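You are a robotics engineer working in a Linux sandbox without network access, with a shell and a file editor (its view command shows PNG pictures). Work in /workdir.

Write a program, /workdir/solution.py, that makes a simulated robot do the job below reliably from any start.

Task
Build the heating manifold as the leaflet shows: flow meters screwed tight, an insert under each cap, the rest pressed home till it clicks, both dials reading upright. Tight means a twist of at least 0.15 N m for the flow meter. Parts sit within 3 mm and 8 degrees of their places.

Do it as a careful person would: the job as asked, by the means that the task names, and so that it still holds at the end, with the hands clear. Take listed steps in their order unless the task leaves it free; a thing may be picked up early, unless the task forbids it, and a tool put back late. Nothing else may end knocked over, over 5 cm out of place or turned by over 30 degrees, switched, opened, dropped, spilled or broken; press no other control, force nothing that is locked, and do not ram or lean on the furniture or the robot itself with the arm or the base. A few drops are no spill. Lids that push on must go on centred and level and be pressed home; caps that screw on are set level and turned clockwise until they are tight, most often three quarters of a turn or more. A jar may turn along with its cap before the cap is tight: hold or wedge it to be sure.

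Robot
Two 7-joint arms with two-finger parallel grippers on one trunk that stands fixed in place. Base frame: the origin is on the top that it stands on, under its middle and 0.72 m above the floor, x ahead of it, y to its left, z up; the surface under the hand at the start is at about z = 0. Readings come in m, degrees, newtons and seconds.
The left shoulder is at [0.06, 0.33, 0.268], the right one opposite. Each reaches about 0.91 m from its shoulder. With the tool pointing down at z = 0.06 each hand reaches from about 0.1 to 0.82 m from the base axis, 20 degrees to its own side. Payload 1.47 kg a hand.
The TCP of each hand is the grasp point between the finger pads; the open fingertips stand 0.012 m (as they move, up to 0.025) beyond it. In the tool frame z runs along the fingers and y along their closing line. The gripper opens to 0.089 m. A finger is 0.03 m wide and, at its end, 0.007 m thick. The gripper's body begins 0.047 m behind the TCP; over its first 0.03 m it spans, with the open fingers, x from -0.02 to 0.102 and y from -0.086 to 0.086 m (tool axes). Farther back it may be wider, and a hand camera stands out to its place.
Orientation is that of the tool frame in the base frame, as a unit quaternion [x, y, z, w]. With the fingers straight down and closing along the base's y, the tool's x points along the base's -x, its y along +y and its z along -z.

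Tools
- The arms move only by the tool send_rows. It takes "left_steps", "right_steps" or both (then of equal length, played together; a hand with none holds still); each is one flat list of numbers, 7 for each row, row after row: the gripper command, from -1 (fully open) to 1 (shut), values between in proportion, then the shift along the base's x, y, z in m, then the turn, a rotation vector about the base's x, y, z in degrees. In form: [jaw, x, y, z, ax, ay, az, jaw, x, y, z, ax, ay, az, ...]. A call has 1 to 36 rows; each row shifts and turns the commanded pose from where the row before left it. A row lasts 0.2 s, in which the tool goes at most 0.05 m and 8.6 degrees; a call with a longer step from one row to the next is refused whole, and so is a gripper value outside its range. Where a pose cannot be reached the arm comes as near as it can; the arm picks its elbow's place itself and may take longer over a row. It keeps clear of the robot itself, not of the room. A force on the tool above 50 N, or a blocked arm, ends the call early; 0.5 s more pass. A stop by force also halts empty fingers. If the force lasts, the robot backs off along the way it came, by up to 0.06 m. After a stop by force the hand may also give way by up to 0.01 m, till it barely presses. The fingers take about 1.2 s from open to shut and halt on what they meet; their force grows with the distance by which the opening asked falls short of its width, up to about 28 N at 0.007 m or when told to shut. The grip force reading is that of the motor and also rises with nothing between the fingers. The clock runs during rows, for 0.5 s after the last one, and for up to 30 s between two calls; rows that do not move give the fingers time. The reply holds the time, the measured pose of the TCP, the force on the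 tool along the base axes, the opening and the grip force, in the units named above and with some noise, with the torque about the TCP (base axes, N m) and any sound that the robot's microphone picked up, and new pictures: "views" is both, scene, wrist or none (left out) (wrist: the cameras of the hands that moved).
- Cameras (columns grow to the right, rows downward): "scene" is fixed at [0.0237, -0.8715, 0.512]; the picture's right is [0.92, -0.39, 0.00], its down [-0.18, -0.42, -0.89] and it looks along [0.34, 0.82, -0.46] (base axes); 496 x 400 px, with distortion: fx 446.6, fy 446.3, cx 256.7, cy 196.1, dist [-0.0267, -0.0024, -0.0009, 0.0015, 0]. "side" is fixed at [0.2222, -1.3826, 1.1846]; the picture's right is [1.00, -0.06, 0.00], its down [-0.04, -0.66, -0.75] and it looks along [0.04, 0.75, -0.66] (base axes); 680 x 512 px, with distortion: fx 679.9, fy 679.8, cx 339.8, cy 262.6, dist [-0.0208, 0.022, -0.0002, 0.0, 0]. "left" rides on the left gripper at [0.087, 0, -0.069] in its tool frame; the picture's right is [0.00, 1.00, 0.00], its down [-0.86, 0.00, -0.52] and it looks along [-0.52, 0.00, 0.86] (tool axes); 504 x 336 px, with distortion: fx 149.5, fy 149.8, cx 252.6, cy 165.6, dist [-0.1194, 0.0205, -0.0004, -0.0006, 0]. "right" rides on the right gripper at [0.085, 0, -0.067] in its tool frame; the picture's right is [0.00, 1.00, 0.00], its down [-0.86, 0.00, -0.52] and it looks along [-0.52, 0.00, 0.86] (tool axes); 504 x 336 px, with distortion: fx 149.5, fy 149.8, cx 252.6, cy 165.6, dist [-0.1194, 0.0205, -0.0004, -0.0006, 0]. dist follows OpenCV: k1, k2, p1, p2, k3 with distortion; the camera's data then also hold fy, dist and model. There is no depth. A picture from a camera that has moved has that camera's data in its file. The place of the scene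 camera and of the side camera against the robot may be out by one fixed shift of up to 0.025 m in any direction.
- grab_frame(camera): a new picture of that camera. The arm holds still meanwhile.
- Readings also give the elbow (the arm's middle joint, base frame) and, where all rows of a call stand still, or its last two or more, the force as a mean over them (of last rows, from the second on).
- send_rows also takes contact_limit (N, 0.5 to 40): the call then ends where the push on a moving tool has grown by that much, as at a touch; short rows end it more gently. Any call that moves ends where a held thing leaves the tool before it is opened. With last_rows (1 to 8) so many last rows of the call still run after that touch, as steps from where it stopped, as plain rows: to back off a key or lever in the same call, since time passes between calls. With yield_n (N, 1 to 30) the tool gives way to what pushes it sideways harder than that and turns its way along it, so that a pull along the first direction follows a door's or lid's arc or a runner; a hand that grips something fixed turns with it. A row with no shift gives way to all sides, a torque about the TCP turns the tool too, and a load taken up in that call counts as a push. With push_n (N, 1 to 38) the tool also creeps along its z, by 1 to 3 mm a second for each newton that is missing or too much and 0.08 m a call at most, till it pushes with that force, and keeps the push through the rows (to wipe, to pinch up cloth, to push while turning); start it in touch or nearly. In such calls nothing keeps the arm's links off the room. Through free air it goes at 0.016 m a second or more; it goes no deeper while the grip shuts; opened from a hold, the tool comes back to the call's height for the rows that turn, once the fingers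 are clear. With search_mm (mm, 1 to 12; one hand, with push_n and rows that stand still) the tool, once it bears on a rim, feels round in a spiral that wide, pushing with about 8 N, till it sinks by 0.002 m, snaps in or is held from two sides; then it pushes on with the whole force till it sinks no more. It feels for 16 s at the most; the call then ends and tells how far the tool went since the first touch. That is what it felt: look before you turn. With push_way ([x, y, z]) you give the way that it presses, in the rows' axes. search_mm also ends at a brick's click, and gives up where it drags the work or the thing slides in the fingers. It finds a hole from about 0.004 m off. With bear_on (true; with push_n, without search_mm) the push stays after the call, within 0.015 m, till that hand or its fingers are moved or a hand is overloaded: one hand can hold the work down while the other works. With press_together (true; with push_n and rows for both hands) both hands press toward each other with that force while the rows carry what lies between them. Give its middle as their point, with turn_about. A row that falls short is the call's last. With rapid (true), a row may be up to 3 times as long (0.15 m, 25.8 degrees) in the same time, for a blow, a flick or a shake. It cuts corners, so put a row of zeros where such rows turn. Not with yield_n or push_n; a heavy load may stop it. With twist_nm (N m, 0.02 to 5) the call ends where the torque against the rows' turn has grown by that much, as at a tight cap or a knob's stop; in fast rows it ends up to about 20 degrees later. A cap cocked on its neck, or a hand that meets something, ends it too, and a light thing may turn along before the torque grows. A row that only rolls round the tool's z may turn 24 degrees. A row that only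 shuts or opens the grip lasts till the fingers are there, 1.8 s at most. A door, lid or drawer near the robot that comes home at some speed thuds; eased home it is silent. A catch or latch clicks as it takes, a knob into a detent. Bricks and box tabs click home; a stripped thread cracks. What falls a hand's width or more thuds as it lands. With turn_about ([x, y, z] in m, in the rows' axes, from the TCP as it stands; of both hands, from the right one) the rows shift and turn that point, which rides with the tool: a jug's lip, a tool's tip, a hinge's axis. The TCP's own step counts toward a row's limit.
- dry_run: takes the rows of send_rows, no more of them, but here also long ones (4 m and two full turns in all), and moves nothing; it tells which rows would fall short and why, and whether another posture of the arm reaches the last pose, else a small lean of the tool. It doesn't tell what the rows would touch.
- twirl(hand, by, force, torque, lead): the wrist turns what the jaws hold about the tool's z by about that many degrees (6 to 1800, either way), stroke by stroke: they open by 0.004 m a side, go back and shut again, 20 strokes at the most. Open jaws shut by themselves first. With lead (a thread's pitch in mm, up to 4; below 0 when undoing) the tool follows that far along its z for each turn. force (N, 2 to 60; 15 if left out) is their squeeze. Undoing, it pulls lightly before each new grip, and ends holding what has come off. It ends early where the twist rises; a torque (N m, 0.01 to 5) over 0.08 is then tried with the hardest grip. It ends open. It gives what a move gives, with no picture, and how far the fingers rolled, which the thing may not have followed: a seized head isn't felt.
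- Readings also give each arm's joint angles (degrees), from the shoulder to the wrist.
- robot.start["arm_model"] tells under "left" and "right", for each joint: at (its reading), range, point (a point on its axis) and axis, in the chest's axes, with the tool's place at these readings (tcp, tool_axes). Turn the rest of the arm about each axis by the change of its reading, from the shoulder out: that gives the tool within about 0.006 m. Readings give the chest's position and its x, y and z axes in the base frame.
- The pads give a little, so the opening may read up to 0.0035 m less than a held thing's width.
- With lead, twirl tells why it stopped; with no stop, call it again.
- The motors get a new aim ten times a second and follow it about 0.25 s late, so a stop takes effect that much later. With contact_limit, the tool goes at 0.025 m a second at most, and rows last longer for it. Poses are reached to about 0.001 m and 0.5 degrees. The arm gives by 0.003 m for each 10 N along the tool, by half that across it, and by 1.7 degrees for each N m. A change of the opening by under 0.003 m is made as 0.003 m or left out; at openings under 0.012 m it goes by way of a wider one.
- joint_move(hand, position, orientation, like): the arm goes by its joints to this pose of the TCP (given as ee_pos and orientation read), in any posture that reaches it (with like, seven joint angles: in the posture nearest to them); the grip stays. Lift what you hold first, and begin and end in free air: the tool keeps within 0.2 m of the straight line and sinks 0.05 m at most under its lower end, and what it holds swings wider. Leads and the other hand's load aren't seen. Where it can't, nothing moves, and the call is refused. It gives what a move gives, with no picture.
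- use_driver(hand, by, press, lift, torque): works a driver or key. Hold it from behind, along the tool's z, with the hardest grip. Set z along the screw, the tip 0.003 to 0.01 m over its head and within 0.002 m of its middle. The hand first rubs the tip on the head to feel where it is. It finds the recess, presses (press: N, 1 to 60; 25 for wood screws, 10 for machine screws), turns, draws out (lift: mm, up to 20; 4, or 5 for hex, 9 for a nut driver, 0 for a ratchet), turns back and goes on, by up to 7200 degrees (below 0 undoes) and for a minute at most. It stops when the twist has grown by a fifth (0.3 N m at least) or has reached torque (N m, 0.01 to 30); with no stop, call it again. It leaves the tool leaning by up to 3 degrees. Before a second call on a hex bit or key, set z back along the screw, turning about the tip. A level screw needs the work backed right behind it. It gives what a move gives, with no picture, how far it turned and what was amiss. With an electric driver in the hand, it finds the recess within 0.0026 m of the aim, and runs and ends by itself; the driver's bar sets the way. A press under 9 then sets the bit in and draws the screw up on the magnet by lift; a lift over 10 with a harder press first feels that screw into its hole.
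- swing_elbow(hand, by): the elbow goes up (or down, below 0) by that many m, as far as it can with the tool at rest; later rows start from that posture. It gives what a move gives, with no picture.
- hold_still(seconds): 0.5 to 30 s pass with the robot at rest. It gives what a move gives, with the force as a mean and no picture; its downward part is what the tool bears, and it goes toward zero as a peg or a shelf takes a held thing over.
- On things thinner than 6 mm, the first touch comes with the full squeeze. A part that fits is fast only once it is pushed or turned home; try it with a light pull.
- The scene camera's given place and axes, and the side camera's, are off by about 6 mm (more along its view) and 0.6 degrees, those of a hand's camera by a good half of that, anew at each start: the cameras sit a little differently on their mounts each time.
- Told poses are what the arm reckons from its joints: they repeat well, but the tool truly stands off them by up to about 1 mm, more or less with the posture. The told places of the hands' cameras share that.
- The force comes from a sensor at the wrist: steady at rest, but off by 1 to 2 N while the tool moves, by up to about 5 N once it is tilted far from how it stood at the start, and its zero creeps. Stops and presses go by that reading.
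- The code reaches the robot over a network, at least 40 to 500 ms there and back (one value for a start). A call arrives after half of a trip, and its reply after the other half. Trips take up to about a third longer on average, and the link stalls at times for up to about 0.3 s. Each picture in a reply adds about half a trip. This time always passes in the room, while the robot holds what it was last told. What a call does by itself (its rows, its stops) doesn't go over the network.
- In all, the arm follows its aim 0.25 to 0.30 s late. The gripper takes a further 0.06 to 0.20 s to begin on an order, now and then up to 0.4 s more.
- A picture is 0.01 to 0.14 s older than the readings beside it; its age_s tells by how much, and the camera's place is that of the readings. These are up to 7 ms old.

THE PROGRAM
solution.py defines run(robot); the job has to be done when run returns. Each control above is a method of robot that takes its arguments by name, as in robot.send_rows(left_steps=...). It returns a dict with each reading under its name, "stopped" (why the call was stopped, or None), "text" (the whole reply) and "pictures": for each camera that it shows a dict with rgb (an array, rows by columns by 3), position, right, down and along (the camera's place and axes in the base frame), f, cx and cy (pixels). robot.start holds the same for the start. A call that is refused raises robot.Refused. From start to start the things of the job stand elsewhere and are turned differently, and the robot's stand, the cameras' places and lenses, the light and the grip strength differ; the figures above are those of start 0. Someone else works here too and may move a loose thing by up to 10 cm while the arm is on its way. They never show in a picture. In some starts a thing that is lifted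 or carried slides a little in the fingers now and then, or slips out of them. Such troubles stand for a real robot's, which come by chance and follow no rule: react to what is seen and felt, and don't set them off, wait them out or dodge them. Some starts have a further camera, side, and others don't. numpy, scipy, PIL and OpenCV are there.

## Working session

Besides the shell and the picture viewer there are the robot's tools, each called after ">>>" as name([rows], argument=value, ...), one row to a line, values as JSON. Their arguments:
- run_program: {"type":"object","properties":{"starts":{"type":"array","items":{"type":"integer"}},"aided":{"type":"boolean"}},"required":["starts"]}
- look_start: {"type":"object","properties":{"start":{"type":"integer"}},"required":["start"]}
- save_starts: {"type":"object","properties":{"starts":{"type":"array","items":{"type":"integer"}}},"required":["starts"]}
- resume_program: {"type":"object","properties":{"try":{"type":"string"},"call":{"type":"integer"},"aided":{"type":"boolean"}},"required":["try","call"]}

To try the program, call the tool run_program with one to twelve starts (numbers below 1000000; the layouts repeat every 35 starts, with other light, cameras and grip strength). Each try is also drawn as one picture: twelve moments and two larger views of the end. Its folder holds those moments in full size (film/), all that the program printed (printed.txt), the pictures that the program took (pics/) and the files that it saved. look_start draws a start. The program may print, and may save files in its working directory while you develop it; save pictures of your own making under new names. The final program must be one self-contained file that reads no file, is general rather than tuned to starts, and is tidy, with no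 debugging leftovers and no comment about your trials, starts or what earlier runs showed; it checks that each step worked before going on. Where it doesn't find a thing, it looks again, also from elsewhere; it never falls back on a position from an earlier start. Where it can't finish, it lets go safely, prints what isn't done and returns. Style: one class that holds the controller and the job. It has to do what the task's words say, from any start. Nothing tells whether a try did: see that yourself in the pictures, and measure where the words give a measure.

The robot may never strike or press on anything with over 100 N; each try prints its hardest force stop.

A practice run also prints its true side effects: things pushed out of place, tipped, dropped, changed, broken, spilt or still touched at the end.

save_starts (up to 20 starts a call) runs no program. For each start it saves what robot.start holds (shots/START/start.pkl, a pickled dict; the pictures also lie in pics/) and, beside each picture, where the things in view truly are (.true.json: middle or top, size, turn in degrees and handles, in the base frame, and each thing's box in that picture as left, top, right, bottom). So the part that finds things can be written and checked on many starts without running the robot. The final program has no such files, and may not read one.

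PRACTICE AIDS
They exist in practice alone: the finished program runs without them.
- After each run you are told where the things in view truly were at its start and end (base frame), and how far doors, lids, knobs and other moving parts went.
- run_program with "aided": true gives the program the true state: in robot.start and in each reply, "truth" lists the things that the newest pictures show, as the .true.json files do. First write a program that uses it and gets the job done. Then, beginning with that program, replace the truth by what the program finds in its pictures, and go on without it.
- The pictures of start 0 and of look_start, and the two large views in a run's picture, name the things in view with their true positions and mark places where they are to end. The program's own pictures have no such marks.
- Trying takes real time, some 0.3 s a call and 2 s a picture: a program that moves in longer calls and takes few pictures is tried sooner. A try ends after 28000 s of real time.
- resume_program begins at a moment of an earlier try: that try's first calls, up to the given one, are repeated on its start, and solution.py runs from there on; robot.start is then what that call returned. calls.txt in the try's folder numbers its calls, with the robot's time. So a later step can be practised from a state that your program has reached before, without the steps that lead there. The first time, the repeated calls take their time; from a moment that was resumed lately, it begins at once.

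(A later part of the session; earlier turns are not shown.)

>>> run_program(starts=[0,35,70,105,140,175,210,245], aided=true)

```text
start 0: the program crashed; ended at 28 s after 15 calls; force stops 0; side effects: manifold handle red is still touched; picture: runs/011_start0/film.png
truly, at the start (base frame, m): valve insert middle [0.213, 0.435, 0.024], turned -80.0 degrees; valve insert middle [0.222, 0.381, 0.024], turned -80.0 degrees; valve insert middle [0.232, 0.327, 0.024], turned -80.0 degrees; valve insert middle [0.242, 0.273, 0.024], turned -80.0 degrees; flow meter middle [0.272, 0.446, 0.044], turned -80.0 degrees; blue valve cap middle [0.121, -0.211, 0.015], turned -55.0 degrees; flow meter middle [0.281, 0.392, 0.044], turned -80.0 degrees; blue valve cap middle [0.168, -0.277, 0.015], turned -72.0 degrees; flow meter middle [0.291, 0.338, 0.044], turned -80.0 degrees; blue valve cap middle [0.373, -0.331, 0.015], turned -66.0 degrees; flow meter middle [0.301, 0.284, 0.044], turned -80.0 degrees; blue valve cap middle [0.318, -0.218, 0.015], turned -97.0 degrees; air vent middle [0.355, -0.408, 0.043], turned -92.0 degrees; red thermometer middle [0.293, -0.406, 0.023], turned -92.0 degrees; red handle middle [0.446, -0.265, 0.01], turned -82.0 degrees; air vent middle [0.353, -0.48, 0.043], turned -92.0 degrees
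truly, at the end (base frame, m): valve insert middle [0.213, 0.435, 0.024], turned -80.0 degrees; valve insert middle [0.222, 0.381, 0.024], turned -80.0 degrees; valve insert middle [0.232, 0.327, 0.024], turned -80.0 degrees; valve insert middle [0.242, 0.273, 0.024], turned -80.0 degrees; flow meter middle [0.272, 0.446, 0.044], turned -80.0 degrees; blue valve cap middle [0.121, -0.211, 0.015], turned -55.0 degrees; flow meter middle [0.281, 0.392, 0.044], turned -80.0 degrees; blue valve cap middle [0.168, -0.277, 0.015], turned -72.0 degrees; flow meter middle [0.291, 0.338, 0.044], turned -80.0 degrees; blue valve cap middle [0.373, -0.331, 0.015], turned -66.0 degrees; flow meter middle [0.301, 0.284, 0.044], turned -80.0 degrees; blue valve cap middle [0.318, -0.218, 0.015], turned -97.0 degrees; air vent middle [0.355, -0.408, 0.043], turned -92.0 degrees; red thermometer middle [0.293, -0.406, 0.023], turned -92.0 degrees; red handle middle [0.445, -0.265, 0.17], turned -82.0 degrees; air vent middle [0.353, -0.48, 0.043], turned -92.0 degrees
park [ 0.24583018 -0.32988512  0.6267032 ] [-0.3, -20.0, 0.3, 60.0, -0.1, 139.9, -0.1] 3.8
park [0.24581291 0.33008173 0.62675194] [2.2, -20.3, -1.0, 60.2, -0.7, 139.8, 0.7] 3.9000000000000004
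refused it found no way there; nothing moved
jq right [   7.  -10.   -5.  137.   17.   56. -106.] [11.2, -10.5, -9.3, 136.8, 15.8, 56.3, -105.2] 3.3 [-0.3  0.1 -0.3] None
jq right [-88.  15.  90. 143.   0.  38. -96.] [-88.4, 16.4, 90.1, 143.2, -2.1, 38.6, -94.5] 3.0 [-0.2  0.1 -0.1] None
every row is in reach
down real 27 t 22.3 p [0.4469, -0.27, 0.0312] yaw -82.5 F [0.3, -0.2, 0.4] T [0.01, 0.05, 0.01] w 0.0304 0.0 stop None []
[-63.8, 22.3, 63.4, 144.3, -11.3, 28.4, -89.5]
shut real 30 t 24.1 p [0.4467, -0.2699, 0.0312] yaw -82.5 F [0.3, -0.1, 0.4] T [0.01, 0.05, 0.02] w 0.016 27.8 stop None []
up real 37 t 27.2 p [0.4465, -0.2694, 0.1909] yaw -82.0 F [0.5, 0.3, 0.0] T [-0.03, 0.06, 0.02] w 0.016 27.7 stop None []
[-112.6, 25.0, 118.4, 136.1, -8.4, 56.8, -85.5]
Traceback (most recent call last):
  File "solution.py", line 144, in run
    job([0.446,-0.265],tl(-82,15),0.03,0.003,False,[X+0.065,Y+0.2075+0.001],tl(-86,15),0.071,0.015)
    ~~~^^^^^^^^^^^^^^^^^^^^^^^^^^^^^^^^^^^^^^^^^^^^^^^^^^^^^^^^^^^^^^^^^^^^^^^^^^^^^^^^^^^^^^^^^^^^
  File "solution.py", line 140, in job
    jq(b,h,p+UP*0.09,R2,flip2);jq(b,h,p+UP*gap,R2,flip2);b.pic(h);print('seat',p)
    ~~^^^^^^^^^^^^^^^^^^^^^^^^
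  File "solution.py", line 119, in jq
    b.st=b.r.joint_move(hand=h,position=[float(x) for x in p],orientation=[float(x) for x in R.as_quat()],like=[float(x) for x in q])
         ~~~~~~~~~~~~~~^^^^^^^^^^^^^^^^^^^^^^^^^^^^^^^^^^^^^^^^^^^^^^^^^^^^^^^^^^^^^^^^^^^^^^^^^^^^^^^^^^^^^^^^^^^^^^^^^^^^^^^^^^^^^^
Refused: it found no way there; nothing moved

start 35: the program ran to its end; ended at 256 s after 52 calls; force stops 0; side effects: none; picture: runs/011_start35/film.png
truly, at the start (base frame, m): valve insert middle [0.212, 0.435, 0.024], turned -80.0 degrees; valve insert middle [0.222, 0.381, 0.024], turned -80.0 degrees; valve insert middle [0.232, 0.327, 0.024], turned -80.0 degrees; valve insert middle [0.242, 0.273, 0.024], turned -80.0 degrees; flow meter middle [0.271, 0.446, 0.044], turned -80.0 degrees; blue valve cap middle [0.122, -0.211, 0.015], turned -55.0 degrees; flow meter middle [0.281, 0.392, 0.044], turned -80.0 degrees; blue valve cap middle [0.168, -0.277, 0.015], turned -72.0 degrees; flow meter middle [0.291, 0.338, 0.044], turned -80.0 degrees; blue valve cap middle [0.373, -0.331, 0.015], turned -66.0 degrees; flow meter middle [0.301, 0.284, 0.044], turned -80.0 degrees; blue valve cap middle [0.318, -0.218, 0.015], turned -97.0 degrees; air vent middle [0.355, -0.408, 0.043], turned -92.0 degrees; red thermometer middle [0.293, -0.406, 0.023], turned -92.0 degrees; red handle middle [0.446, -0.264, 0.01], turned -82.0 degrees; air vent middle [0.353, -0.48, 0.043], turned -92.0 degrees
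truly, at the end (base frame, m): valve insert middle [0.212, 0.435, 0.024], turned -80.0 degrees; valve insert middle [0.222, 0.381, 0.024], turned -80.0 degrees; valve insert middle [0.232, 0.327, 0.024], turned -80.0 degrees; valve insert middle [0.242, 0.273, 0.024], turned -80.0 degrees; flow meter middle [0.271, 0.446, 0.044], turned -80.0 degrees; blue valve cap middle [0.122, -0.211, 0.015], turned -55.0 degrees; flow meter middle [0.281, 0.392, 0.044], turned -80.0 degrees; blue valve cap middle [0.168, -0.277, 0.015], turned -72.0 degrees; flow meter middle [0.291, 0.338, 0.044], turned -80.0 degrees; blue valve cap middle [0.373, -0.331, 0.015], turned -66.0 degrees; flow meter middle [0.388, 0.04, 0.097], turned -55.0 degrees; blue valve cap middle [0.318, -0.218, 0.015], turned -97.0 degrees; air vent middle [0.355, -0.408, 0.043], turned -91.0 degrees; red thermometer middle [0.388, 0.102, 0.082], turned -110.0 degrees; red handle middle [0.388, 0.165, 0.081], turned -87.0 degrees; air vent middle [0.353, -0.48, 0.043], turned -91.0 degrees
2, 0.0] w 0.0399 26.8 stop None []
[-15.9, -47.1, -1.8, 157.6, -1.4, 69.5, -104.7]
jq right [ 56.  15.  -4. 103.   1.  62. -18.] [53.7, 15.0, -1.2, 102.6, 0.5, 62.4, -18.0] 3.6 [ 0.8 -1.4 -0.4] None
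jq right [ 55.  20.  -3. 108.   1.  53. -18.] [56.7, 19.4, -4.2, 107.6, 1.8, 53.1, -18.3] 2.0 [-0.4  0.4  0.5] None
seat [0.388  0.1025 0.111 ]
press real 111 t 73.0 p [0.3878, 0.1017, 0.1116] yaw -109.9 F [-0.3, 0.0, 0.7] T [0.0, -0.01, 0.0] w 0.0399 27.3 stop stopped in row 2 (right hand): it sank and bears again, or is held from two sides; the commanded pose is now the measured one [('the right tool went since the first touch', [-0.0003, -0.001, -0.0012]), ('heard', 'snap')]
out real 116 t 76.3 p [0.3881, 0.1025, 0.2004] yaw -110.0 F [0.3, 0.0, -0.1] T [0.0, 0.05, 0.0] w 0.0498 0.1 stop None []
jq left [ 10. -44.   1. 164.   1.  61. -70.] [10.3, -44.5, 0.5, 163.2, 0.5, 61.4, -69.5] 3.1 [-0.4 -0.2  0.2] None
jq left [ 51.  -3. -10. 127.  -1.  56. -18.] [49.9, -3.3, -8.2, 127.4, -0.6, 55.8, -18.2] 2.1 [-0.1 -0.4 -1. ] None
jq left [ 32.   3.  10. 132.  -1.  45. -18.] [49.1, 2.6, -7.6, 132.4, 0.2, 44.9, -18.8] 1.4 [ 0.1  0.1 -0.3] None
press real 140 t 95.9 p [0.3877, 0.0403, 0.1133] yaw 119.7 F [0.3, 0.3, 0.9] T [0.0, 0.01, 0.01] w 0.027 27.6 stop stopped in row 2 (left hand): it sank and bears again, or is held from two sides; the commanded pose is now the measured one [('the left tool went since the first touch', [-0.0009, 0.0014, -0.006])]
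twirl real 226 t 160.1 p [0.3878, 0.0402, 0.1092] yaw -10.4 F [-0.1, 0.0, 0.5] T [0.01, -0.02, 0.01] w 0.0407 0.1 stop None [('fingers rolled', 1030.0), ('strokes', 7)]
twirl real 264 t 183.0 p [0.3883, 0.0402, 0.1087] yaw -177.7 F [0.1, 0.4, 0.0] T [-0.05, 0.01, 0.01] w 0.0403 0.1 stop the twist at the wrist rose to the torque asked for [('fingers rolled', 40.0), ('strokes', 2)]
twirl real 282 t 196.3 p [0.389, 0.0399, 0.1087] yaw 171.4 F [0.0, 0.2, 0.1] T [-0.03, -0.01, 0.01] w 0.0395 0.0 stop the twist at the wrist rose to the torque asked for [('fingers rolled', 0.0), ('strokes', 2)]
twirl real 332 t 226.6 p [0.3885, 0.0396, 0.1083] yaw 115.9 F [-0.6, 0.2, 0.2] T [-0.02, -0.08, 0.01] w 0.0403 0.1 stop it turns too hard, or the strokes slip, at about 0.55 N m [('fingers rolled', 218.0), ('strokes', 4)]
twirl real 376 t 255.8 p [0.388, 0.0399, 0.1082] yaw 91.1 F [-0.5, -0.1, 0.1] T [0.02, -0.08, 0.01] w 0.0403 0.1 stop it turns too hard, or the strokes slip, at about 0.54 N m [('fingers rolled', 191.0), ('strokes', 4)]

start 70: the program ran to its end; ended at 246 s after 52 calls; force stops 0; side effects: none; picture: runs/011_start70/film.png
truly, at the start (base frame, m): valve insert middle [0.212, 0.435, 0.024], turned -80.0 degrees; valve insert middle [0.222, 0.381, 0.024], turned -80.0 degrees; valve insert middle [0.232, 0.327, 0.024], turned -80.0 degrees; valve insert middle [0.242, 0.273, 0.024], turned -80.0 degrees; flow meter middle [0.271, 0.446, 0.044], turned -80.0 degrees; blue valve cap middle [0.122, -0.211, 0.015], turned -55.0 degrees; flow meter middle [0.281, 0.392, 0.044], turned -80.0 degrees; blue valve cap middle [0.168, -0.277, 0.015], turned -72.0 degrees; flow meter middle [0.291, 0.338, 0.044], turned -80.0 degrees; blue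 valve cap middle [0.373, -0.331, 0.015], turned -66.0 degrees; flow meter middle [0.301, 0.284, 0.044], turned -80.0 degrees; blue valve cap middle [0.318, -0.218, 0.015], turned -97.0 degrees; air vent middle [0.355, -0.408, 0.043], turned -92.0 degrees; red thermometer middle [0.293, -0.406, 0.023], turned -92.0 degrees; red handle middle [0.446, -0.264, 0.01], turned -82.0 degrees; air vent middle [0.353, -0.48, 0.043], turned -92.0 degrees
truly, at the end (base frame, m): valve insert middle [0.212, 0.435, 0.024], turned -80.0 degrees; valve insert middle [0.222, 0.381, 0.024], turned -80.0 degrees; valve insert middle [0.232, 0.327, 0.024], turned -80.0 degrees; valve insert middle [0.242, 0.273, 0.024], turned -80.0 degrees; flow meter middle [0.271, 0.446, 0.044], turned -80.0 degrees; blue valve cap middle [0.122, -0.211, 0.015], turned -55.0 degrees; flow meter middle [0.281, 0.392, 0.044], turned -80.0 degrees; blue valve cap middle [0.168, -0.277, 0.015], turned -72.0 degrees; flow meter middle [0.291, 0.338, 0.044], turned -80.0 degrees; blue valve cap middle [0.373, -0.331, 0.015], turned -66.0 degrees; flow meter middle [0.388, 0.04, 0.097], turned -59.0 degrees; blue valve cap middle [0.318, -0.218, 0.015], turned -97.0 degrees; air vent middle [0.354, -0.408, 0.043], turned -91.0 degrees; red thermometer middle [0.388, 0.102, 0.082], turned -109.0 degrees; red handle middle [0.388, 0.165, 0.081], turned -87.0 degrees; air vent middle [0.352, -0.48, 0.043], turned -91.0 degrees
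.04 27.4 stop None []
[-16.8, -47.1, -1.4, 157.6, -1.0, 69.5, -105.5]
jq right [ 56.  15.  -4. 103.   1.  62. -18.] [53.6, 15.0, -1.0, 102.5, 0.3, 62.5, -17.4] 3.5 [ 0.7 -1.1 -0.3] None
jq right [ 55.  20.  -3. 108.   1.  53. -18.] [53.2, 19.3, -0.4, 107.6, 0.2, 53.2, -17.2] 1.8 [-0.1  0.   0.9] None
seat [0.388  0.1025 0.111 ]
press real 119 t 63.9 p [0.3884, 0.1023, 0.1114] yaw -110.0 F [0.3, 0.4, -0.1] T [0.01, -0.01, 0.02] w 0.04 27.1 stop stopped in row 2 (right hand): it sank and bears again, or is held from two sides; the commanded pose is now the measured one [('the right tool went since the first touch', [-0.0002, -0.0009, -0.0012]), ('heard', 'snap')]
out real 123 t 66.5 p [0.3883, 0.1018, 0.2003] yaw -110.0 F [-0.4, -0.2, -0.8] T [0.04, -0.05, -0.01] w 0.0497 0.1 stop None []
jq left [ 10. -44.   1. 164.   1.  61. -70.] [10.5, -44.7, 0.3, 163.4, 0.2, 61.1, -69.4] 2.9 [ 0.2 -0.1 -0.2] None
jq left [ 51.  -3. -10. 127.  -1.  56. -18.] [51.2, -3.4, -9.6, 127.3, -0.6, 56.0, -18.0] 2.6 [0.1 0.3 0. ] None
jq left [ 32.   3.  10. 132.  -1.  45. -18.] [31.9, 2.5, 9.6, 132.4, -0.6, 44.9, -18.1] 1.3 [0.  0.  0.1] None
press real 146 t 84.9 p [0.3872, 0.0408, 0.1142] yaw 120.0 F [-0.6, 0.1, 0.3] T [-0.01, -0.06, 0.0] w 0.0268 27.5 stop stopped in row 2 (left hand): it sank and bears again, or is held from two sides; the commanded pose is now the measured one [('the left tool went since the first touch', [-0.0015, 0.0009, -0.0064])]
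twirl real 227 t 148.9 p [0.3872, 0.04, 0.1091] yaw -10.6 F [-0.1, -0.1, -0.5] T [0.0, 0.0, -0.02] w 0.0408 0.2 stop None [('fingers rolled', 1030.0), ('strokes', 7)]
twirl real 269 t 171.8 p [0.3877, 0.0403, 0.1083] yaw -175.8 F [-0.2, 0.0, -0.1] T [-0.01, -0.02, -0.01] w 0.0404 0.0 stop the twist at the wrist rose to the torque asked for [('fingers rolled', 30.0), ('strokes', 2)]
twirl real 290 t 184.4 p [0.3873, 0.0403, 0.1081] yaw 173.1 F [-0.3, -0.1, -0.3] T [0.01, -0.04, -0.02] w 0.0396 0.1 stop the twist at the wrist rose to the torque asked for [('fingers rolled', 1.0), ('strokes', 2)]
twirl real 349 t 217.1 p [0.3873, 0.0411, 0.1096] yaw 78.6 F [-0.3, -0.1, -0.1] T [0.02, -0.05, -0.01] w 0.0396 0.1 stop it turns too hard, or the strokes slip, at about 0.54 N m [('fingers rolled', 233.0), ('strokes', 4)]
twirl real 398 t 245.8 p [0.3872, 0.0405, 0.11] yaw 89.5 F [-0.4, -0.3, 0.2] T [0.05, -0.06, -0.01] w 0.0404 0.0 stop it turns too hard, or the strokes slip, at about 0.46 N m [('fingers rolled', 137.0), ('strokes', 4)]

start 105: the program ran to its end; ended at 240 s after 52 calls; force stops 0; side effects: none; picture: runs/011_start105/film.png
truly, at the start (base frame, m): valve insert middle [0.212, 0.435, 0.024], turned -80.0 degrees; valve insert middle [0.222, 0.381, 0.024], turned -80.0 degrees; valve insert middle [0.232, 0.327, 0.024], turned -80.0 degrees; valve insert middle [0.242, 0.273, 0.024], turned -80.0 degrees; flow meter middle [0.271, 0.446, 0.044], turned -80.0 degrees; blue valve cap middle [0.122, -0.211, 0.015], turned -55.0 degrees; flow meter middle [0.281, 0.392, 0.044], turned -80.0 degrees; blue valve cap middle [0.168, -0.277, 0.015], turned -72.0 degrees; flow meter middle [0.291, 0.338, 0.044], turned -80.0 degrees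; blue valve cap middle [0.373, -0.331, 0.015], turned -66.0 degrees; flow meter middle [0.301, 0.284, 0.044], turned -80.0 degrees; blue valve cap middle [0.318, -0.218, 0.015], turned -97.0 degrees; air vent middle [0.355, -0.408, 0.043], turned -92.0 degrees; red thermometer middle [0.293, -0.406, 0.023], turned -92.0 degrees; red handle middle [0.446, -0.264, 0.01], turned -82.0 degrees; air vent middle [0.353, -0.48, 0.043], turned -92.0 degrees
truly, at the end (base frame, m): valve insert middle [0.212, 0.435, 0.024], turned -80.0 degrees; valve insert middle [0.222, 0.381, 0.024], turned -80.0 degrees; valve insert middle [0.232, 0.327, 0.024], turned -80.0 degrees; valve insert middle [0.242, 0.273, 0.024], turned -80.0 degrees; flow meter middle [0.271, 0.446, 0.044], turned -80.0 degrees; blue valve cap middle [0.122, -0.211, 0.015], turned -55.0 degrees; flow meter middle [0.281, 0.392, 0.044], turned -80.0 degrees; blue valve cap middle [0.168, -0.277, 0.015], turned -72.0 degrees; flow meter middle [0.291, 0.338, 0.044], turned -80.0 degrees; blue valve cap middle [0.373, -0.331, 0.015], turned -66.0 degrees; flow meter middle [0.388, 0.04, 0.097], turned -59.0 degrees; blue valve cap middle [0.318, -0.218, 0.015], turned -97.0 degrees; air vent middle [0.354, -0.408, 0.043], turned -91.0 degrees; red thermometer middle [0.388, 0.102, 0.082], turned -109.0 degrees; red handle middle [0.388, 0.165, 0.081], turned -87.0 degrees; air vent middle [0.353, -0.48, 0.043], turned -91.0 degrees
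.01] w 0.0401 26.2 stop None []
[-15.9, -47.3, -1.8, 157.7, -1.5, 69.4, -105.1]
jq right [ 56.  15.  -4. 103.   1.  62. -18.] [54.7, 14.8, -2.2, 102.8, 0.8, 62.2, -17.9] 3.4 [ 0.  -0.9  0.3] None
jq right [ 55.  20.  -3. 108.   1.  53. -18.] [54.2, 19.2, -1.6, 107.9, 0.8, 52.7, -17.8] 1.9 [-0.6 -0.1  0.3] None
seat [0.388  0.1025 0.111 ]
press real 86 t 59.7 p [0.3882, 0.1025, 0.1126] yaw -109.9 F [0.4, 0.9, 0.8] T [-0.06, 0.03, -0.01] w 0.0401 26.0 stop stopped in row 2 (right hand): it sank and bears again, or is held from two sides; the commanded pose is now the measured one [('the right tool went since the first touch', [-0.0003, -0.0005, -0.0178]), ('heard', 'snap')]
out real 90 t 62.5 p [0.3876, 0.1028, 0.2009] yaw -109.9 F [0.0, -0.5, 0.0] T [0.08, -0.01, -0.02] w 0.0496 0.2 stop None []
jq left [ 10. -44.   1. 164.   1.  61. -70.] [10.4, -44.5, 0.4, 163.3, 0.3, 61.3, -69.6] 2.9 [-0.1  0.   0. ] None
jq left [ 51.  -3. -10. 127.  -1.  56. -18.] [49.8, -3.6, -8.2, 127.5, -0.8, 55.9, -17.8] 2.8 [-0.5  0.8  0.6] None
jq left [ 32.   3.  10. 132.  -1.  45. -18.] [49.1, 2.6, -7.7, 132.2, 0.4, 45.2, -18.7] 1.4 [0.6 0.6 0. ] None
press real 119 t 81.4 p [0.3881, 0.0405, 0.1138] yaw 120.2 F [0.6, 0.0, 0.7] T [0.0, 0.06, -0.01] w 0.0268 25.9 stop stopped in row 2 (left hand): it sank and bears again, or is held from two sides; the commanded pose is now the measured one [('the left tool went since the first touch', [-0.0005, 0.0007, -0.0052])]
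twirl real 217 t 145.6 p [0.3873, 0.0407, 0.1092] yaw -10.1 F [0.1, 0.2, 0.0] T [-0.02, 0.01, 0.0] w 0.0409 0.0 stop None [('fingers rolled', 1030.0), ('strokes', 7)]
twirl real 257 t 168.3 p [0.3883, 0.0405, 0.1094] yaw -177.1 F [-0.1, 0.3, -0.4] T [-0.05, -0.02, 0.0] w 0.0405 0.1 stop the twist at the wrist rose to the torque asked for [('fingers rolled', 40.0), ('strokes', 2)]
twirl real 274 t 180.9 p [0.3879, 0.0405, 0.1093] yaw 168.7 F [-0.2, 0.1, -0.4] T [-0.02, -0.02, 0.0] w 0.0395 0.1 stop the twist at the wrist rose to the torque asked for [('fingers rolled', 1.0), ('strokes', 2)]
twirl real 327 t 210.5 p [0.3884, 0.0402, 0.1093] yaw 138.7 F [0.1, 0.5, -0.4] T [-0.08, 0.03, 0.01] w 0.0409 0.1 stop it turns too hard, or the strokes slip, at about 0.58 N m [('fingers rolled', 192.0), ('strokes', 4)]
twirl real 375 t 239.7 p [0.3884, 0.04, 0.1096] yaw 116.7 F [0.0, 0.6, -0.5] T [-0.1, 0.0, 0.01] w 0.0409 0.0 stop it turns too hard, or the strokes slip, at about 0.54 N m [('fingers rolled', 170.0), ('strokes', 4)]

start 140: the program ran to its end; ended at 243 s after 52 calls; force stops 0; side effects: none; picture: runs/011_start140/film.png
truly, at the start (base frame, m): valve insert middle [0.213, 0.435, 0.024], turned -80.0 degrees; valve insert middle [0.222, 0.381, 0.024], turned -80.0 degrees; valve insert middle [0.232, 0.327, 0.024], turned -80.0 degrees; valve insert middle [0.242, 0.273, 0.024], turned -80.0 degrees; flow meter middle [0.272, 0.446, 0.044], turned -80.0 degrees; blue valve cap middle [0.121, -0.211, 0.015], turned -55.0 degrees; flow meter middle [0.281, 0.392, 0.044], turned -80.0 degrees; blue valve cap middle [0.168, -0.277, 0.015], turned -72.0 degrees; flow meter middle [0.291, 0.338, 0.044], turned -80.0 degrees; blue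 valve cap middle [0.373, -0.331, 0.015], turned -66.0 degrees; flow meter middle [0.301, 0.284, 0.044], turned -80.0 degrees; blue valve cap middle [0.318, -0.218, 0.015], turned -97.0 degrees; air vent middle [0.355, -0.408, 0.043], turned -92.0 degrees; red thermometer middle [0.293, -0.406, 0.023], turned -92.0 degrees; red handle middle [0.446, -0.265, 0.01], turned -82.0 degrees; air vent middle [0.353, -0.48, 0.043], turned -92.0 degrees
truly, at the end (base frame, m): valve insert middle [0.213, 0.435, 0.024], turned -80.0 degrees; valve insert middle [0.222, 0.381, 0.024], turned -80.0 degrees; valve insert middle [0.232, 0.327, 0.024], turned -80.0 degrees; valve insert middle [0.242, 0.273, 0.024], turned -80.0 degrees; flow meter middle [0.272, 0.446, 0.044], turned -80.0 degrees; blue valve cap middle [0.121, -0.211, 0.015], turned -55.0 degrees; flow meter middle [0.281, 0.392, 0.044], turned -80.0 degrees; blue valve cap middle [0.168, -0.277, 0.015], turned -72.0 degrees; flow meter middle [0.291, 0.338, 0.044], turned -80.0 degrees; blue valve cap middle [0.373, -0.331, 0.015], turned -66.0 degrees; flow meter middle [0.388, 0.04, 0.097], turned -59.0 degrees; blue valve cap middle [0.318, -0.218, 0.015], turned -97.0 degrees; air vent middle [0.354, -0.408, 0.043], turned -91.0 degrees; red thermometer middle [0.388, 0.102, 0.082], turned -110.0 degrees; red handle middle [0.388, 0.165, 0.081], turned -87.0 degrees; air vent middle [0.353, -0.48, 0.043], turned -91.0 degrees
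04 28.1 stop None []
[-16.0, -47.2, -1.9, 157.6, -1.4, 69.6, -104.7]
jq right [ 56.  15.  -4. 103.   1.  62. -18.] [54.1, 15.0, -1.4, 102.6, 0.5, 62.2, -17.4] 2.8 [-0.3  0.7  0. ] None
jq right [ 55.  20.  -3. 108.   1.  53. -18.] [53.5, 19.1, -0.8, 108.0, 0.4, 52.6, -17.4] 1.0 [-0.2 -0.1 -0.1] None
seat [0.388  0.1025 0.111 ]
press real 101 t 62.2 p [0.3879, 0.1018, 0.1105] yaw -109.9 F [0.1, 0.3, 0.4] T [-0.1, 0.03, 0.0] w 0.04 27.8 stop stopped in row 2 (right hand): it sank and bears again, or is held from two sides; the commanded pose is now the measured one [('the right tool went since the first touch', [-0.0004, -0.0006, -0.0012]), ('heard', 'snap')]
out real 105 t 65.0 p [0.3876, 0.1019, 0.2004] yaw -110.0 F [0.2, 0.0, -0.2] T [-0.01, 0.03, 0.0] w 0.0496 0.1 stop None []
jq left [ 10. -44.   1. 164.   1.  61. -70.] [10.6, -44.5, 0.3, 163.4, 0.2, 61.2, -69.4] 2.9 [ 0.  -0.1 -0.4] None
jq left [ 51.  -3. -10. 127.  -1.  56. -18.] [50.5, -3.2, -8.8, 127.0, -0.7, 56.2, -18.1] 2.0 [-0.4 -1.  -0.1] None
jq left [ 32.   3.  10. 132.  -1.  45. -18.] [31.4, 2.6, 10.1, 132.3, -0.7, 45.1, -18.1] 1.3 [-0.3 -0.2  0.1] None
press real 131 t 83.1 p [0.3877, 0.0401, 0.1141] yaw 119.9 F [-0.2, -0.3, 0.5] T [-0.02, -0.06, 0.0] w 0.0268 27.5 stop stopped in row 2 (left hand): it sank and bears again, or is held from two sides; the commanded pose is now the measured one [('the left tool went since the first touch', [-0.0015, 0.0011, -0.0065])]
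twirl real 226 t 147.1 p [0.3877, 0.0393, 0.1105] yaw -10.6 F [-0.4, -0.1, -0.4] T [0.01, -0.06, 0.0] w 0.0408 0.0 stop None [('fingers rolled', 1030.0), ('strokes', 7)]
twirl real 270 t 170.2 p [0.3877, 0.0394, 0.1102] yaw -176.0 F [-0.2, -0.1, 0.0] T [0.0, -0.03, 0.01] w 0.0404 0.0 stop the twist at the wrist rose to the torque asked for [('fingers rolled', 30.0), ('strokes', 2)]
twirl real 292 t 183.1 p [0.3875, 0.0395, 0.1102] yaw 169.7 F [-0.3, -0.1, -0.3] T [0.01, -0.05, 0.01] w 0.0396 0.1 stop the twist at the wrist rose to the torque asked for [('fingers rolled', 10.0), ('strokes', 2)]
twirl real 343 t 213.2 p [0.3874, 0.0396, 0.1104] yaw 139.1 F [-0.5, -0.2, -0.5] T [0.02, -0.08, 0.01] w 0.0408 0.0 stop it turns too hard, or the strokes slip, at about 0.53 N m [('fingers rolled', 192.0), ('strokes', 4)]
twirl real 395 t 242.5 p [0.3877, 0.0395, 0.11] yaw 90.5 F [-0.4, -0.2, -0.2] T [0.01, -0.06, 0.01] w 0.0404 0.0 stop it turns too hard, or the strokes slip, at about 0.51 N m [('fingers rolled', 196.0), ('strokes', 4)]

start 175: the program ran to its end; ended at 238 s after 52 calls; force stops 0; side effects: none; picture: runs/011_start175/film.png
truly, at the start (base frame, m): valve insert middle [0.212, 0.435, 0.024], turned -80.0 degrees; valve insert middle [0.222, 0.381, 0.024], turned -80.0 degrees; valve insert middle [0.232, 0.327, 0.024], turned -80.0 degrees; valve insert middle [0.242, 0.273, 0.024], turned -80.0 degrees; flow meter middle [0.271, 0.446, 0.044], turned -80.0 degrees; blue valve cap middle [0.122, -0.211, 0.015], turned -55.0 degrees; flow meter middle [0.281, 0.392, 0.044], turned -80.0 degrees; blue valve cap middle [0.168, -0.277, 0.015], turned -72.0 degrees; flow meter middle [0.291, 0.338, 0.044], turned -80.0 degrees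; blue valve cap middle [0.373, -0.331, 0.015], turned -66.0 degrees; flow meter middle [0.301, 0.284, 0.044], turned -80.0 degrees; blue valve cap middle [0.318, -0.218, 0.015], turned -97.0 degrees; air vent middle [0.355, -0.408, 0.043], turned -92.0 degrees; red thermometer middle [0.293, -0.406, 0.023], turned -92.0 degrees; red handle middle [0.446, -0.264, 0.01], turned -82.0 degrees; air vent middle [0.353, -0.48, 0.043], turned -92.0 degrees
truly, at the end (base frame, m): valve insert middle [0.212, 0.435, 0.024], turned -80.0 degrees; valve insert middle [0.222, 0.381, 0.024], turned -80.0 degrees; valve insert middle [0.232, 0.327, 0.024], turned -80.0 degrees; valve insert middle [0.242, 0.273, 0.024], turned -80.0 degrees; flow meter middle [0.271, 0.446, 0.044], turned -80.0 degrees; blue valve cap middle [0.122, -0.211, 0.015], turned -55.0 degrees; flow meter middle [0.281, 0.392, 0.044], turned -80.0 degrees; blue valve cap middle [0.168, -0.277, 0.015], turned -72.0 degrees; flow meter middle [0.291, 0.338, 0.044], turned -80.0 degrees; blue valve cap middle [0.373, -0.331, 0.015], turned -66.0 degrees; flow meter middle [0.388, 0.04, 0.097], turned -56.0 degrees; blue valve cap middle [0.318, -0.218, 0.015], turned -97.0 degrees; air vent middle [0.354, -0.408, 0.043], turned -91.0 degrees; red thermometer middle [0.388, 0.102, 0.082], turned -109.0 degrees; red handle middle [0.388, 0.165, 0.081], turned -87.0 degrees; air vent middle [0.353, -0.48, 0.043], turned -91.0 degrees
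, 0.01] w 0.04 27.3 stop None []
[-16.7, -47.0, -1.2, 157.6, -0.9, 69.5, -105.3]
jq right [ 56.  15.  -4. 103.   1.  62. -18.] [54.2, 15.1, -1.5, 102.5, 0.5, 62.3, -17.6] 2.7 [-0.5  0.4  0. ] None
jq right [ 55.  20.  -3. 108.   1.  53. -18.] [56.4, 19.3, -4.1, 107.8, 1.7, 52.9, -18.6] 1.1 [ 0.4 -0.6  0.3] None
seat [0.388  0.1025 0.111 ]
press real 108 t 59.8 p [0.3869, 0.1022, 0.111] yaw -110.0 F [0.1, 0.8, 1.0] T [-0.01, 0.06, 0.0] w 0.04 27.2 stop stopped in row 2 (right hand): it sank and bears again, or is held from two sides; the commanded pose is now the measured one [('the right tool went since the first touch', [-0.0013, -0.0006, -0.0189]), ('heard', 'snap')]
out real 112 t 62.6 p [0.388, 0.1017, 0.2009] yaw -110.0 F [0.1, -0.6, 0.1] T [0.09, 0.03, 0.0] w 0.0496 0.0 stop None []
jq left [ 10. -44.   1. 164.   1.  61. -70.] [10.6, -44.6, 0.2, 163.4, 0.4, 61.2, -69.5] 2.9 [-0.3 -0.5 -0.2] None
jq left [ 51.  -3. -10. 127.  -1.  56. -18.] [50.9, -3.2, -9.2, 127.1, -0.8, 56.1, -17.8] 2.0 [-0.1 -0.7 -0.5] None
jq left [ 32.   3.  10. 132.  -1.  45. -18.] [33.3, 2.6, 8.3, 132.4, -0.7, 44.9, -17.9] 1.3 [-0.2 -0.3 -0.3] None
press real 137 t 80.6 p [0.388, 0.0403, 0.1141] yaw 120.0 F [0.2, -0.3, 0.4] T [0.04, -0.03, 0.0] w 0.0267 27.8 stop stopped in row 2 (left hand): it sank and bears again, or is held from two sides; the commanded pose is now the measured one [('the left tool went since the first touch', [-0.0011, 0.0013, -0.0064])]
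twirl real 234 t 144.4 p [0.3876, 0.0403, 0.1092] yaw -10.6 F [-0.2, 0.2, -0.2] T [-0.03, -0.03, -0.01] w 0.0409 0.0 stop None [('fingers rolled', 1030.0), ('strokes', 7)]
twirl real 277 t 167.5 p [0.3879, 0.0401, 0.109] yaw -176.2 F [0.0, 0.3, 0.1] T [-0.05, 0.0, 0.0] w 0.0403 0.2 stop the twist at the wrist rose to the torque asked for [('fingers rolled', 31.0), ('strokes', 2)]
twirl real 296 t 179.8 p [0.3881, 0.0402, 0.109] yaw 172.8 F [-0.1, 0.2, 0.1] T [-0.04, -0.01, -0.01] w 0.0397 0.1 stop the twist at the wrist rose to the torque asked for [('fingers rolled', 1.0), ('strokes', 2)]
twirl real 348 t 209.6 p [0.3883, 0.0397, 0.1099] yaw 115.7 F [-0.4, 0.0, -0.4] T [0.0, -0.06, -0.01] w 0.0403 0.1 stop it turns too hard, or the strokes slip, at about 0.58 N m [('fingers rolled', 219.0), ('strokes', 4)]
twirl real 398 t 238.2 p [0.3881, 0.0413, 0.11] yaw 87.7 F [0.2, 0.0, -0.1] T [-0.01, 0.03, -0.01] w 0.0403 0.0 stop it turns too hard, or the strokes slip, at about 0.53 N m [('fingers rolled', 194.0), ('strokes', 4)]

start 210: the program ran to its end; ended at 240 s after 52 calls; force stops 0; side effects: none; picture: runs/011_start210/film.png
truly, at the start (base frame, m): valve insert middle [0.212, 0.435, 0.024], turned -80.0 degrees; valve insert middle [0.222, 0.381, 0.024], turned -80.0 degrees; valve insert middle [0.232, 0.327, 0.024], turned -80.0 degrees; valve insert middle [0.242, 0.273, 0.024], turned -80.0 degrees; flow meter middle [0.271, 0.446, 0.044], turned -80.0 degrees; blue valve cap middle [0.122, -0.211, 0.015], turned -55.0 degrees; flow meter middle [0.281, 0.392, 0.044], turned -80.0 degrees; blue valve cap middle [0.168, -0.277, 0.015], turned -72.0 degrees; flow meter middle [0.291, 0.338, 0.044], turned -80.0 degrees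; blue valve cap middle [0.373, -0.331, 0.015], turned -66.0 degrees; flow meter middle [0.301, 0.284, 0.044], turned -80.0 degrees; blue valve cap middle [0.318, -0.218, 0.015], turned -97.0 degrees; air vent middle [0.355, -0.408, 0.043], turned -92.0 degrees; red thermometer middle [0.293, -0.406, 0.023], turned -92.0 degrees; red handle middle [0.446, -0.264, 0.01], turned -82.0 degrees; air vent middle [0.353, -0.48, 0.043], turned -92.0 degrees
truly, at the end (base frame, m): valve insert middle [0.212, 0.435, 0.024], turned -80.0 degrees; valve insert middle [0.222, 0.381, 0.024], turned -80.0 degrees; valve insert middle [0.232, 0.327, 0.024], turned -80.0 degrees; valve insert middle [0.242, 0.273, 0.024], turned -80.0 degrees; flow meter middle [0.271, 0.446, 0.044], turned -80.0 degrees; blue valve cap middle [0.122, -0.211, 0.015], turned -55.0 degrees; flow meter middle [0.281, 0.392, 0.044], turned -80.0 degrees; blue valve cap middle [0.168, -0.277, 0.015], turned -72.0 degrees; flow meter middle [0.291, 0.338, 0.044], turned -80.0 degrees; blue valve cap middle [0.373, -0.331, 0.015], turned -66.0 degrees; flow meter middle [0.388, 0.04, 0.097], turned -59.0 degrees; blue valve cap middle [0.318, -0.218, 0.015], turned -97.0 degrees; air vent middle [0.355, -0.408, 0.043], turned -91.0 degrees; red thermometer middle [0.388, 0.102, 0.082], turned -110.0 degrees; red handle middle [0.388, 0.165, 0.081], turned -86.0 degrees; air vent middle [0.353, -0.48, 0.043], turned -91.0 degrees
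0.07, -0.01] w 0.0401 26.8 stop None []
[-16.9, -47.4, -1.0, 157.6, -0.8, 69.8, -105.4]
jq right [ 56.  15.  -4. 103.   1.  62. -18.] [54.8, 15.2, -2.2, 102.3, 0.5, 62.6, -17.8] 3.2 [-0.1 -0.2 -0.1] None
jq right [ 55.  20.  -3. 108.   1.  53. -18.] [54.3, 19.5, -1.5, 107.5, 0.5, 53.1, -17.7] 1.8 [-0.2  0.8 -0.1] None
seat [0.388  0.1025 0.111 ]
press real 95 t 59.2 p [0.3884, 0.1027, 0.1108] yaw -109.9 F [-0.2, 0.2, 0.8] T [0.0, -0.02, 0.0] w 0.0401 27.5 stop stopped in row 2 (right hand): it sank and bears again, or is held from two sides; the commanded pose is now the measured one [('the right tool went since the first touch', [-0.0003, -0.0007, -0.0012]), ('heard', 'snap')]
out real 99 t 61.5 p [0.3876, 0.1024, 0.2006] yaw -110.0 F [-0.1, 0.2, 0.4] T [-0.03, -0.01, 0.0] w 0.0496 0.1 stop None []
jq left [ 10. -44.   1. 164.   1.  61. -70.] [10.3, -44.4, 0.4, 163.3, 0.5, 61.2, -69.6] 2.8 [ 0.2 -0.1 -0.5] None
jq left [ 51.  -3. -10. 127.  -1.  56. -18.] [49.8, -3.1, -8.2, 127.0, -0.5, 56.3, -18.1] 1.8 [ 0.  -0.1 -0.3] None
jq left [ 32.   3.  10. 132.  -1.  45. -18.] [49.1, 2.6, -7.6, 132.4, 0.5, 45.0, -18.8] 1.2 [-0.4 -0.4 -0.5] None
press real 120 t 78.5 p [0.3875, 0.0405, 0.1143] yaw 120.0 F [1.0, 0.0, 0.4] T [0.04, 0.09, 0.0] w 0.0268 28.3 stop stopped in row 2 (left hand): it sank and bears again, or is held from two sides; the commanded pose is now the measured one [('the left tool went since the first touch', [-0.0009, 0.0013, -0.0062])]
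twirl real 201 t 142.9 p [0.3878, 0.0402, 0.1099] yaw -10.8 F [0.3, 0.0, 0.0] T [-0.01, 0.04, 0.0] w 0.0409 0.1 stop None [('fingers rolled', 1030.0), ('strokes', 7)]
twirl real 238 t 165.3 p [0.3873, 0.0403, 0.1096] yaw -175.8 F [0.1, 0.2, -0.1] T [-0.03, 0.03, 0.0] w 0.0405 0.0 stop the twist at the wrist rose to the torque asked for [('fingers rolled', 31.0), ('strokes', 2)]
twirl real 260 t 177.9 p [0.3881, 0.0402, 0.1095] yaw 172.7 F [0.1, 0.3, 0.0] T [-0.05, 0.03, 0.0] w 0.0395 0.1 stop the twist at the wrist rose to the torque asked for [('fingers rolled', 1.0), ('strokes', 2)]
twirl real 313 t 210.5 p [0.3877, 0.0406, 0.1101] yaw 95.6 F [0.4, 0.3, -0.2] T [-0.04, 0.07, 0.0] w 0.0395 0.1 stop it turns too hard, or the strokes slip, at about 0.57 N m [('fingers rolled', 218.0), ('strokes', 4)]
twirl real 362 t 239.9 p [0.3877, 0.04, 0.1103] yaw 70.1 F [0.4, 0.2, 0.0] T [-0.02, 0.06, 0.01] w 0.0405 0.0 stop it turns too hard, or the strokes slip, at about 0.56 N m [('fingers rolled', 174.0), ('strokes', 4)]

start 245: the program ran to its end; ended at 235 s after 52 calls; force stops 0; side effects: none; picture: runs/011_start245/film.png
truly, at the start (base frame, m): valve insert middle [0.212, 0.435, 0.024], turned -80.0 degrees; valve insert middle [0.222, 0.381, 0.024], turned -80.0 degrees; valve insert middle [0.232, 0.327, 0.024], turned -80.0 degrees; valve insert middle [0.242, 0.273, 0.024], turned -80.0 degrees; flow meter middle [0.271, 0.446, 0.044], turned -80.0 degrees; blue valve cap middle [0.122, -0.211, 0.015], turned -55.0 degrees; flow meter middle [0.281, 0.392, 0.044], turned -80.0 degrees; blue valve cap middle [0.168, -0.277, 0.015], turned -72.0 degrees; flow meter middle [0.291, 0.338, 0.044], turned -80.0 degrees; blue valve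 cap middle [0.373, -0.331, 0.015], turned -66.0 degrees; flow meter middle [0.301, 0.284, 0.044], turned -80.0 degrees; blue valve cap middle [0.318, -0.218, 0.015], turned -97.0 degrees; air vent middle [0.355, -0.408, 0.043], turned -92.0 degrees; red thermometer middle [0.293, -0.406, 0.023], turned -92.0 degrees; red handle middle [0.446, -0.264, 0.01], turned -82.0 degrees; air vent middle [0.353, -0.48, 0.043], turned -92.0 degrees
truly, at the end (base frame, m): valve insert middle [0.212, 0.435, 0.024], turned -80.0 degrees; valve insert middle [0.222, 0.381, 0.024], turned -80.0 degrees; valve insert middle [0.232, 0.327, 0.024], turned -80.0 degrees; valve insert middle [0.242, 0.273, 0.024], turned -80.0 degrees; flow meter middle [0.271, 0.446, 0.044], turned -80.0 degrees; blue valve cap middle [0.122, -0.211, 0.015], turned -55.0 degrees; flow meter middle [0.281, 0.392, 0.044], turned -80.0 degrees; blue valve cap middle [0.168, -0.277, 0.015], turned -72.0 degrees; flow meter middle [0.291, 0.338, 0.044], turned -80.0 degrees; blue valve cap middle [0.373, -0.331, 0.015], turned -66.0 degrees; flow meter middle [0.388, 0.04, 0.097], turned -56.0 degrees; blue valve cap middle [0.318, -0.218, 0.015], turned -97.0 degrees; air vent middle [0.354, -0.408, 0.043], turned -91.0 degrees; red thermometer middle [0.388, 0.102, 0.082], turned -110.0 degrees; red handle middle [0.388, 0.165, 0.081], turned -87.0 degrees; air vent middle [0.353, -0.48, 0.043], turned -91.0 degrees
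.02, 0.01] w 0.04 28.1 stop None []
[-15.9, -47.1, -1.9, 157.5, -1.4, 69.6, -104.7]
jq right [ 56.  15.  -4. 103.   1.  62. -18.] [54.6, 15.1, -1.9, 102.5, 0.5, 62.3, -17.8] 2.7 [-0.2  0.7 -0.4] None
jq right [ 55.  20.  -3. 108.   1.  53. -18.] [54.1, 19.3, -1.4, 107.8, 0.5, 52.8, -17.4] 1.0 [0.1 0.1 0.2] None
seat [0.388  0.1025 0.111 ]
press real 80 t 54.5 p [0.3878, 0.1025, 0.1114] yaw -110.1 F [0.0, -0.3, 0.9] T [0.07, 0.03, -0.01] w 0.04 27.8 stop stopped in row 2 (right hand): it sank and bears again, or is held from two sides; the commanded pose is now the measured one [('the right tool went since the first touch', [-0.0003, -0.0002, -0.018]), ('heard', 'snap')]
out real 84 t 57.1 p [0.3882, 0.1026, 0.201] yaw -110.1 F [-0.1, -0.3, -0.2] T [0.05, -0.02, 0.0] w 0.0496 0.1 stop None []
jq left [ 10. -44.   1. 164.   1.  61. -70.] [10.5, -44.5, 0.3, 163.3, 0.2, 61.2, -69.2] 2.8 [ 0.   0.3 -0.4] None
jq left [ 51.  -3. -10. 127.  -1.  56. -18.] [51.6, -3.3, -10.0, 127.2, -0.8, 56.0, -17.9] 2.6 [ 0.2  0.  -0.1] None
jq left [ 32.   3.  10. 132.  -1.  45. -18.] [31.8, 2.6, 9.7, 132.1, -0.8, 45.5, -18.0] 1.2 [0.  0.4 0.5] None
press real 113 t 75.5 p [0.3879, 0.04, 0.1144] yaw 120.1 F [-0.2, -0.5, 0.4] T [0.0, -0.02, -0.01] w 0.0266 27.9 stop stopped in row 2 (left hand): it sank and bears again, or is held from two sides; the commanded pose is now the measured one [('the left tool went since the first touch', [-0.0013, 0.0001, -0.0058])]
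twirl real 208 t 139.8 p [0.3881, 0.0394, 0.1089] yaw -10.0 F [0.0, -0.2, -0.4] T [0.03, 0.01, 0.0] w 0.0407 0.0 stop None [('fingers rolled', 1030.0), ('strokes', 7)]
twirl real 247 t 162.6 p [0.3881, 0.0394, 0.1085] yaw -175.1 F [0.2, -0.2, -0.4] T [0.02, 0.05, 0.0] w 0.0403 0.1 stop the twist at the wrist rose to the torque asked for [('fingers rolled', 31.0), ('strokes', 2)]
twirl real 267 t 175.1 p [0.3882, 0.0394, 0.1085] yaw 173.9 F [0.2, 0.0, -0.4] T [-0.01, 0.02, 0.01] w 0.0403 0.0 stop the twist at the wrist rose to the torque asked for [('fingers rolled', 1.0), ('strokes', 2)]
twirl real 314 t 205.6 p [0.3877, 0.0399, 0.1089] yaw 117.7 F [0.3, 0.0, -0.4] T [-0.01, 0.05, 0.0] w 0.0407 0.1 stop it turns too hard, or the strokes slip, at about 0.57 N m [('fingers rolled', 218.0), ('strokes', 4)]
twirl real 363 t 234.8 p [0.3879, 0.0401, 0.1088] yaw 90.8 F [0.5, -0.1, -0.5] T [0.01, 0.07, -0.01] w 0.0403 0.1 stop it turns too hard, or the strokes slip, at about 0.56 N m [('fingers rolled', 193.0), ('strokes', 4)]
```

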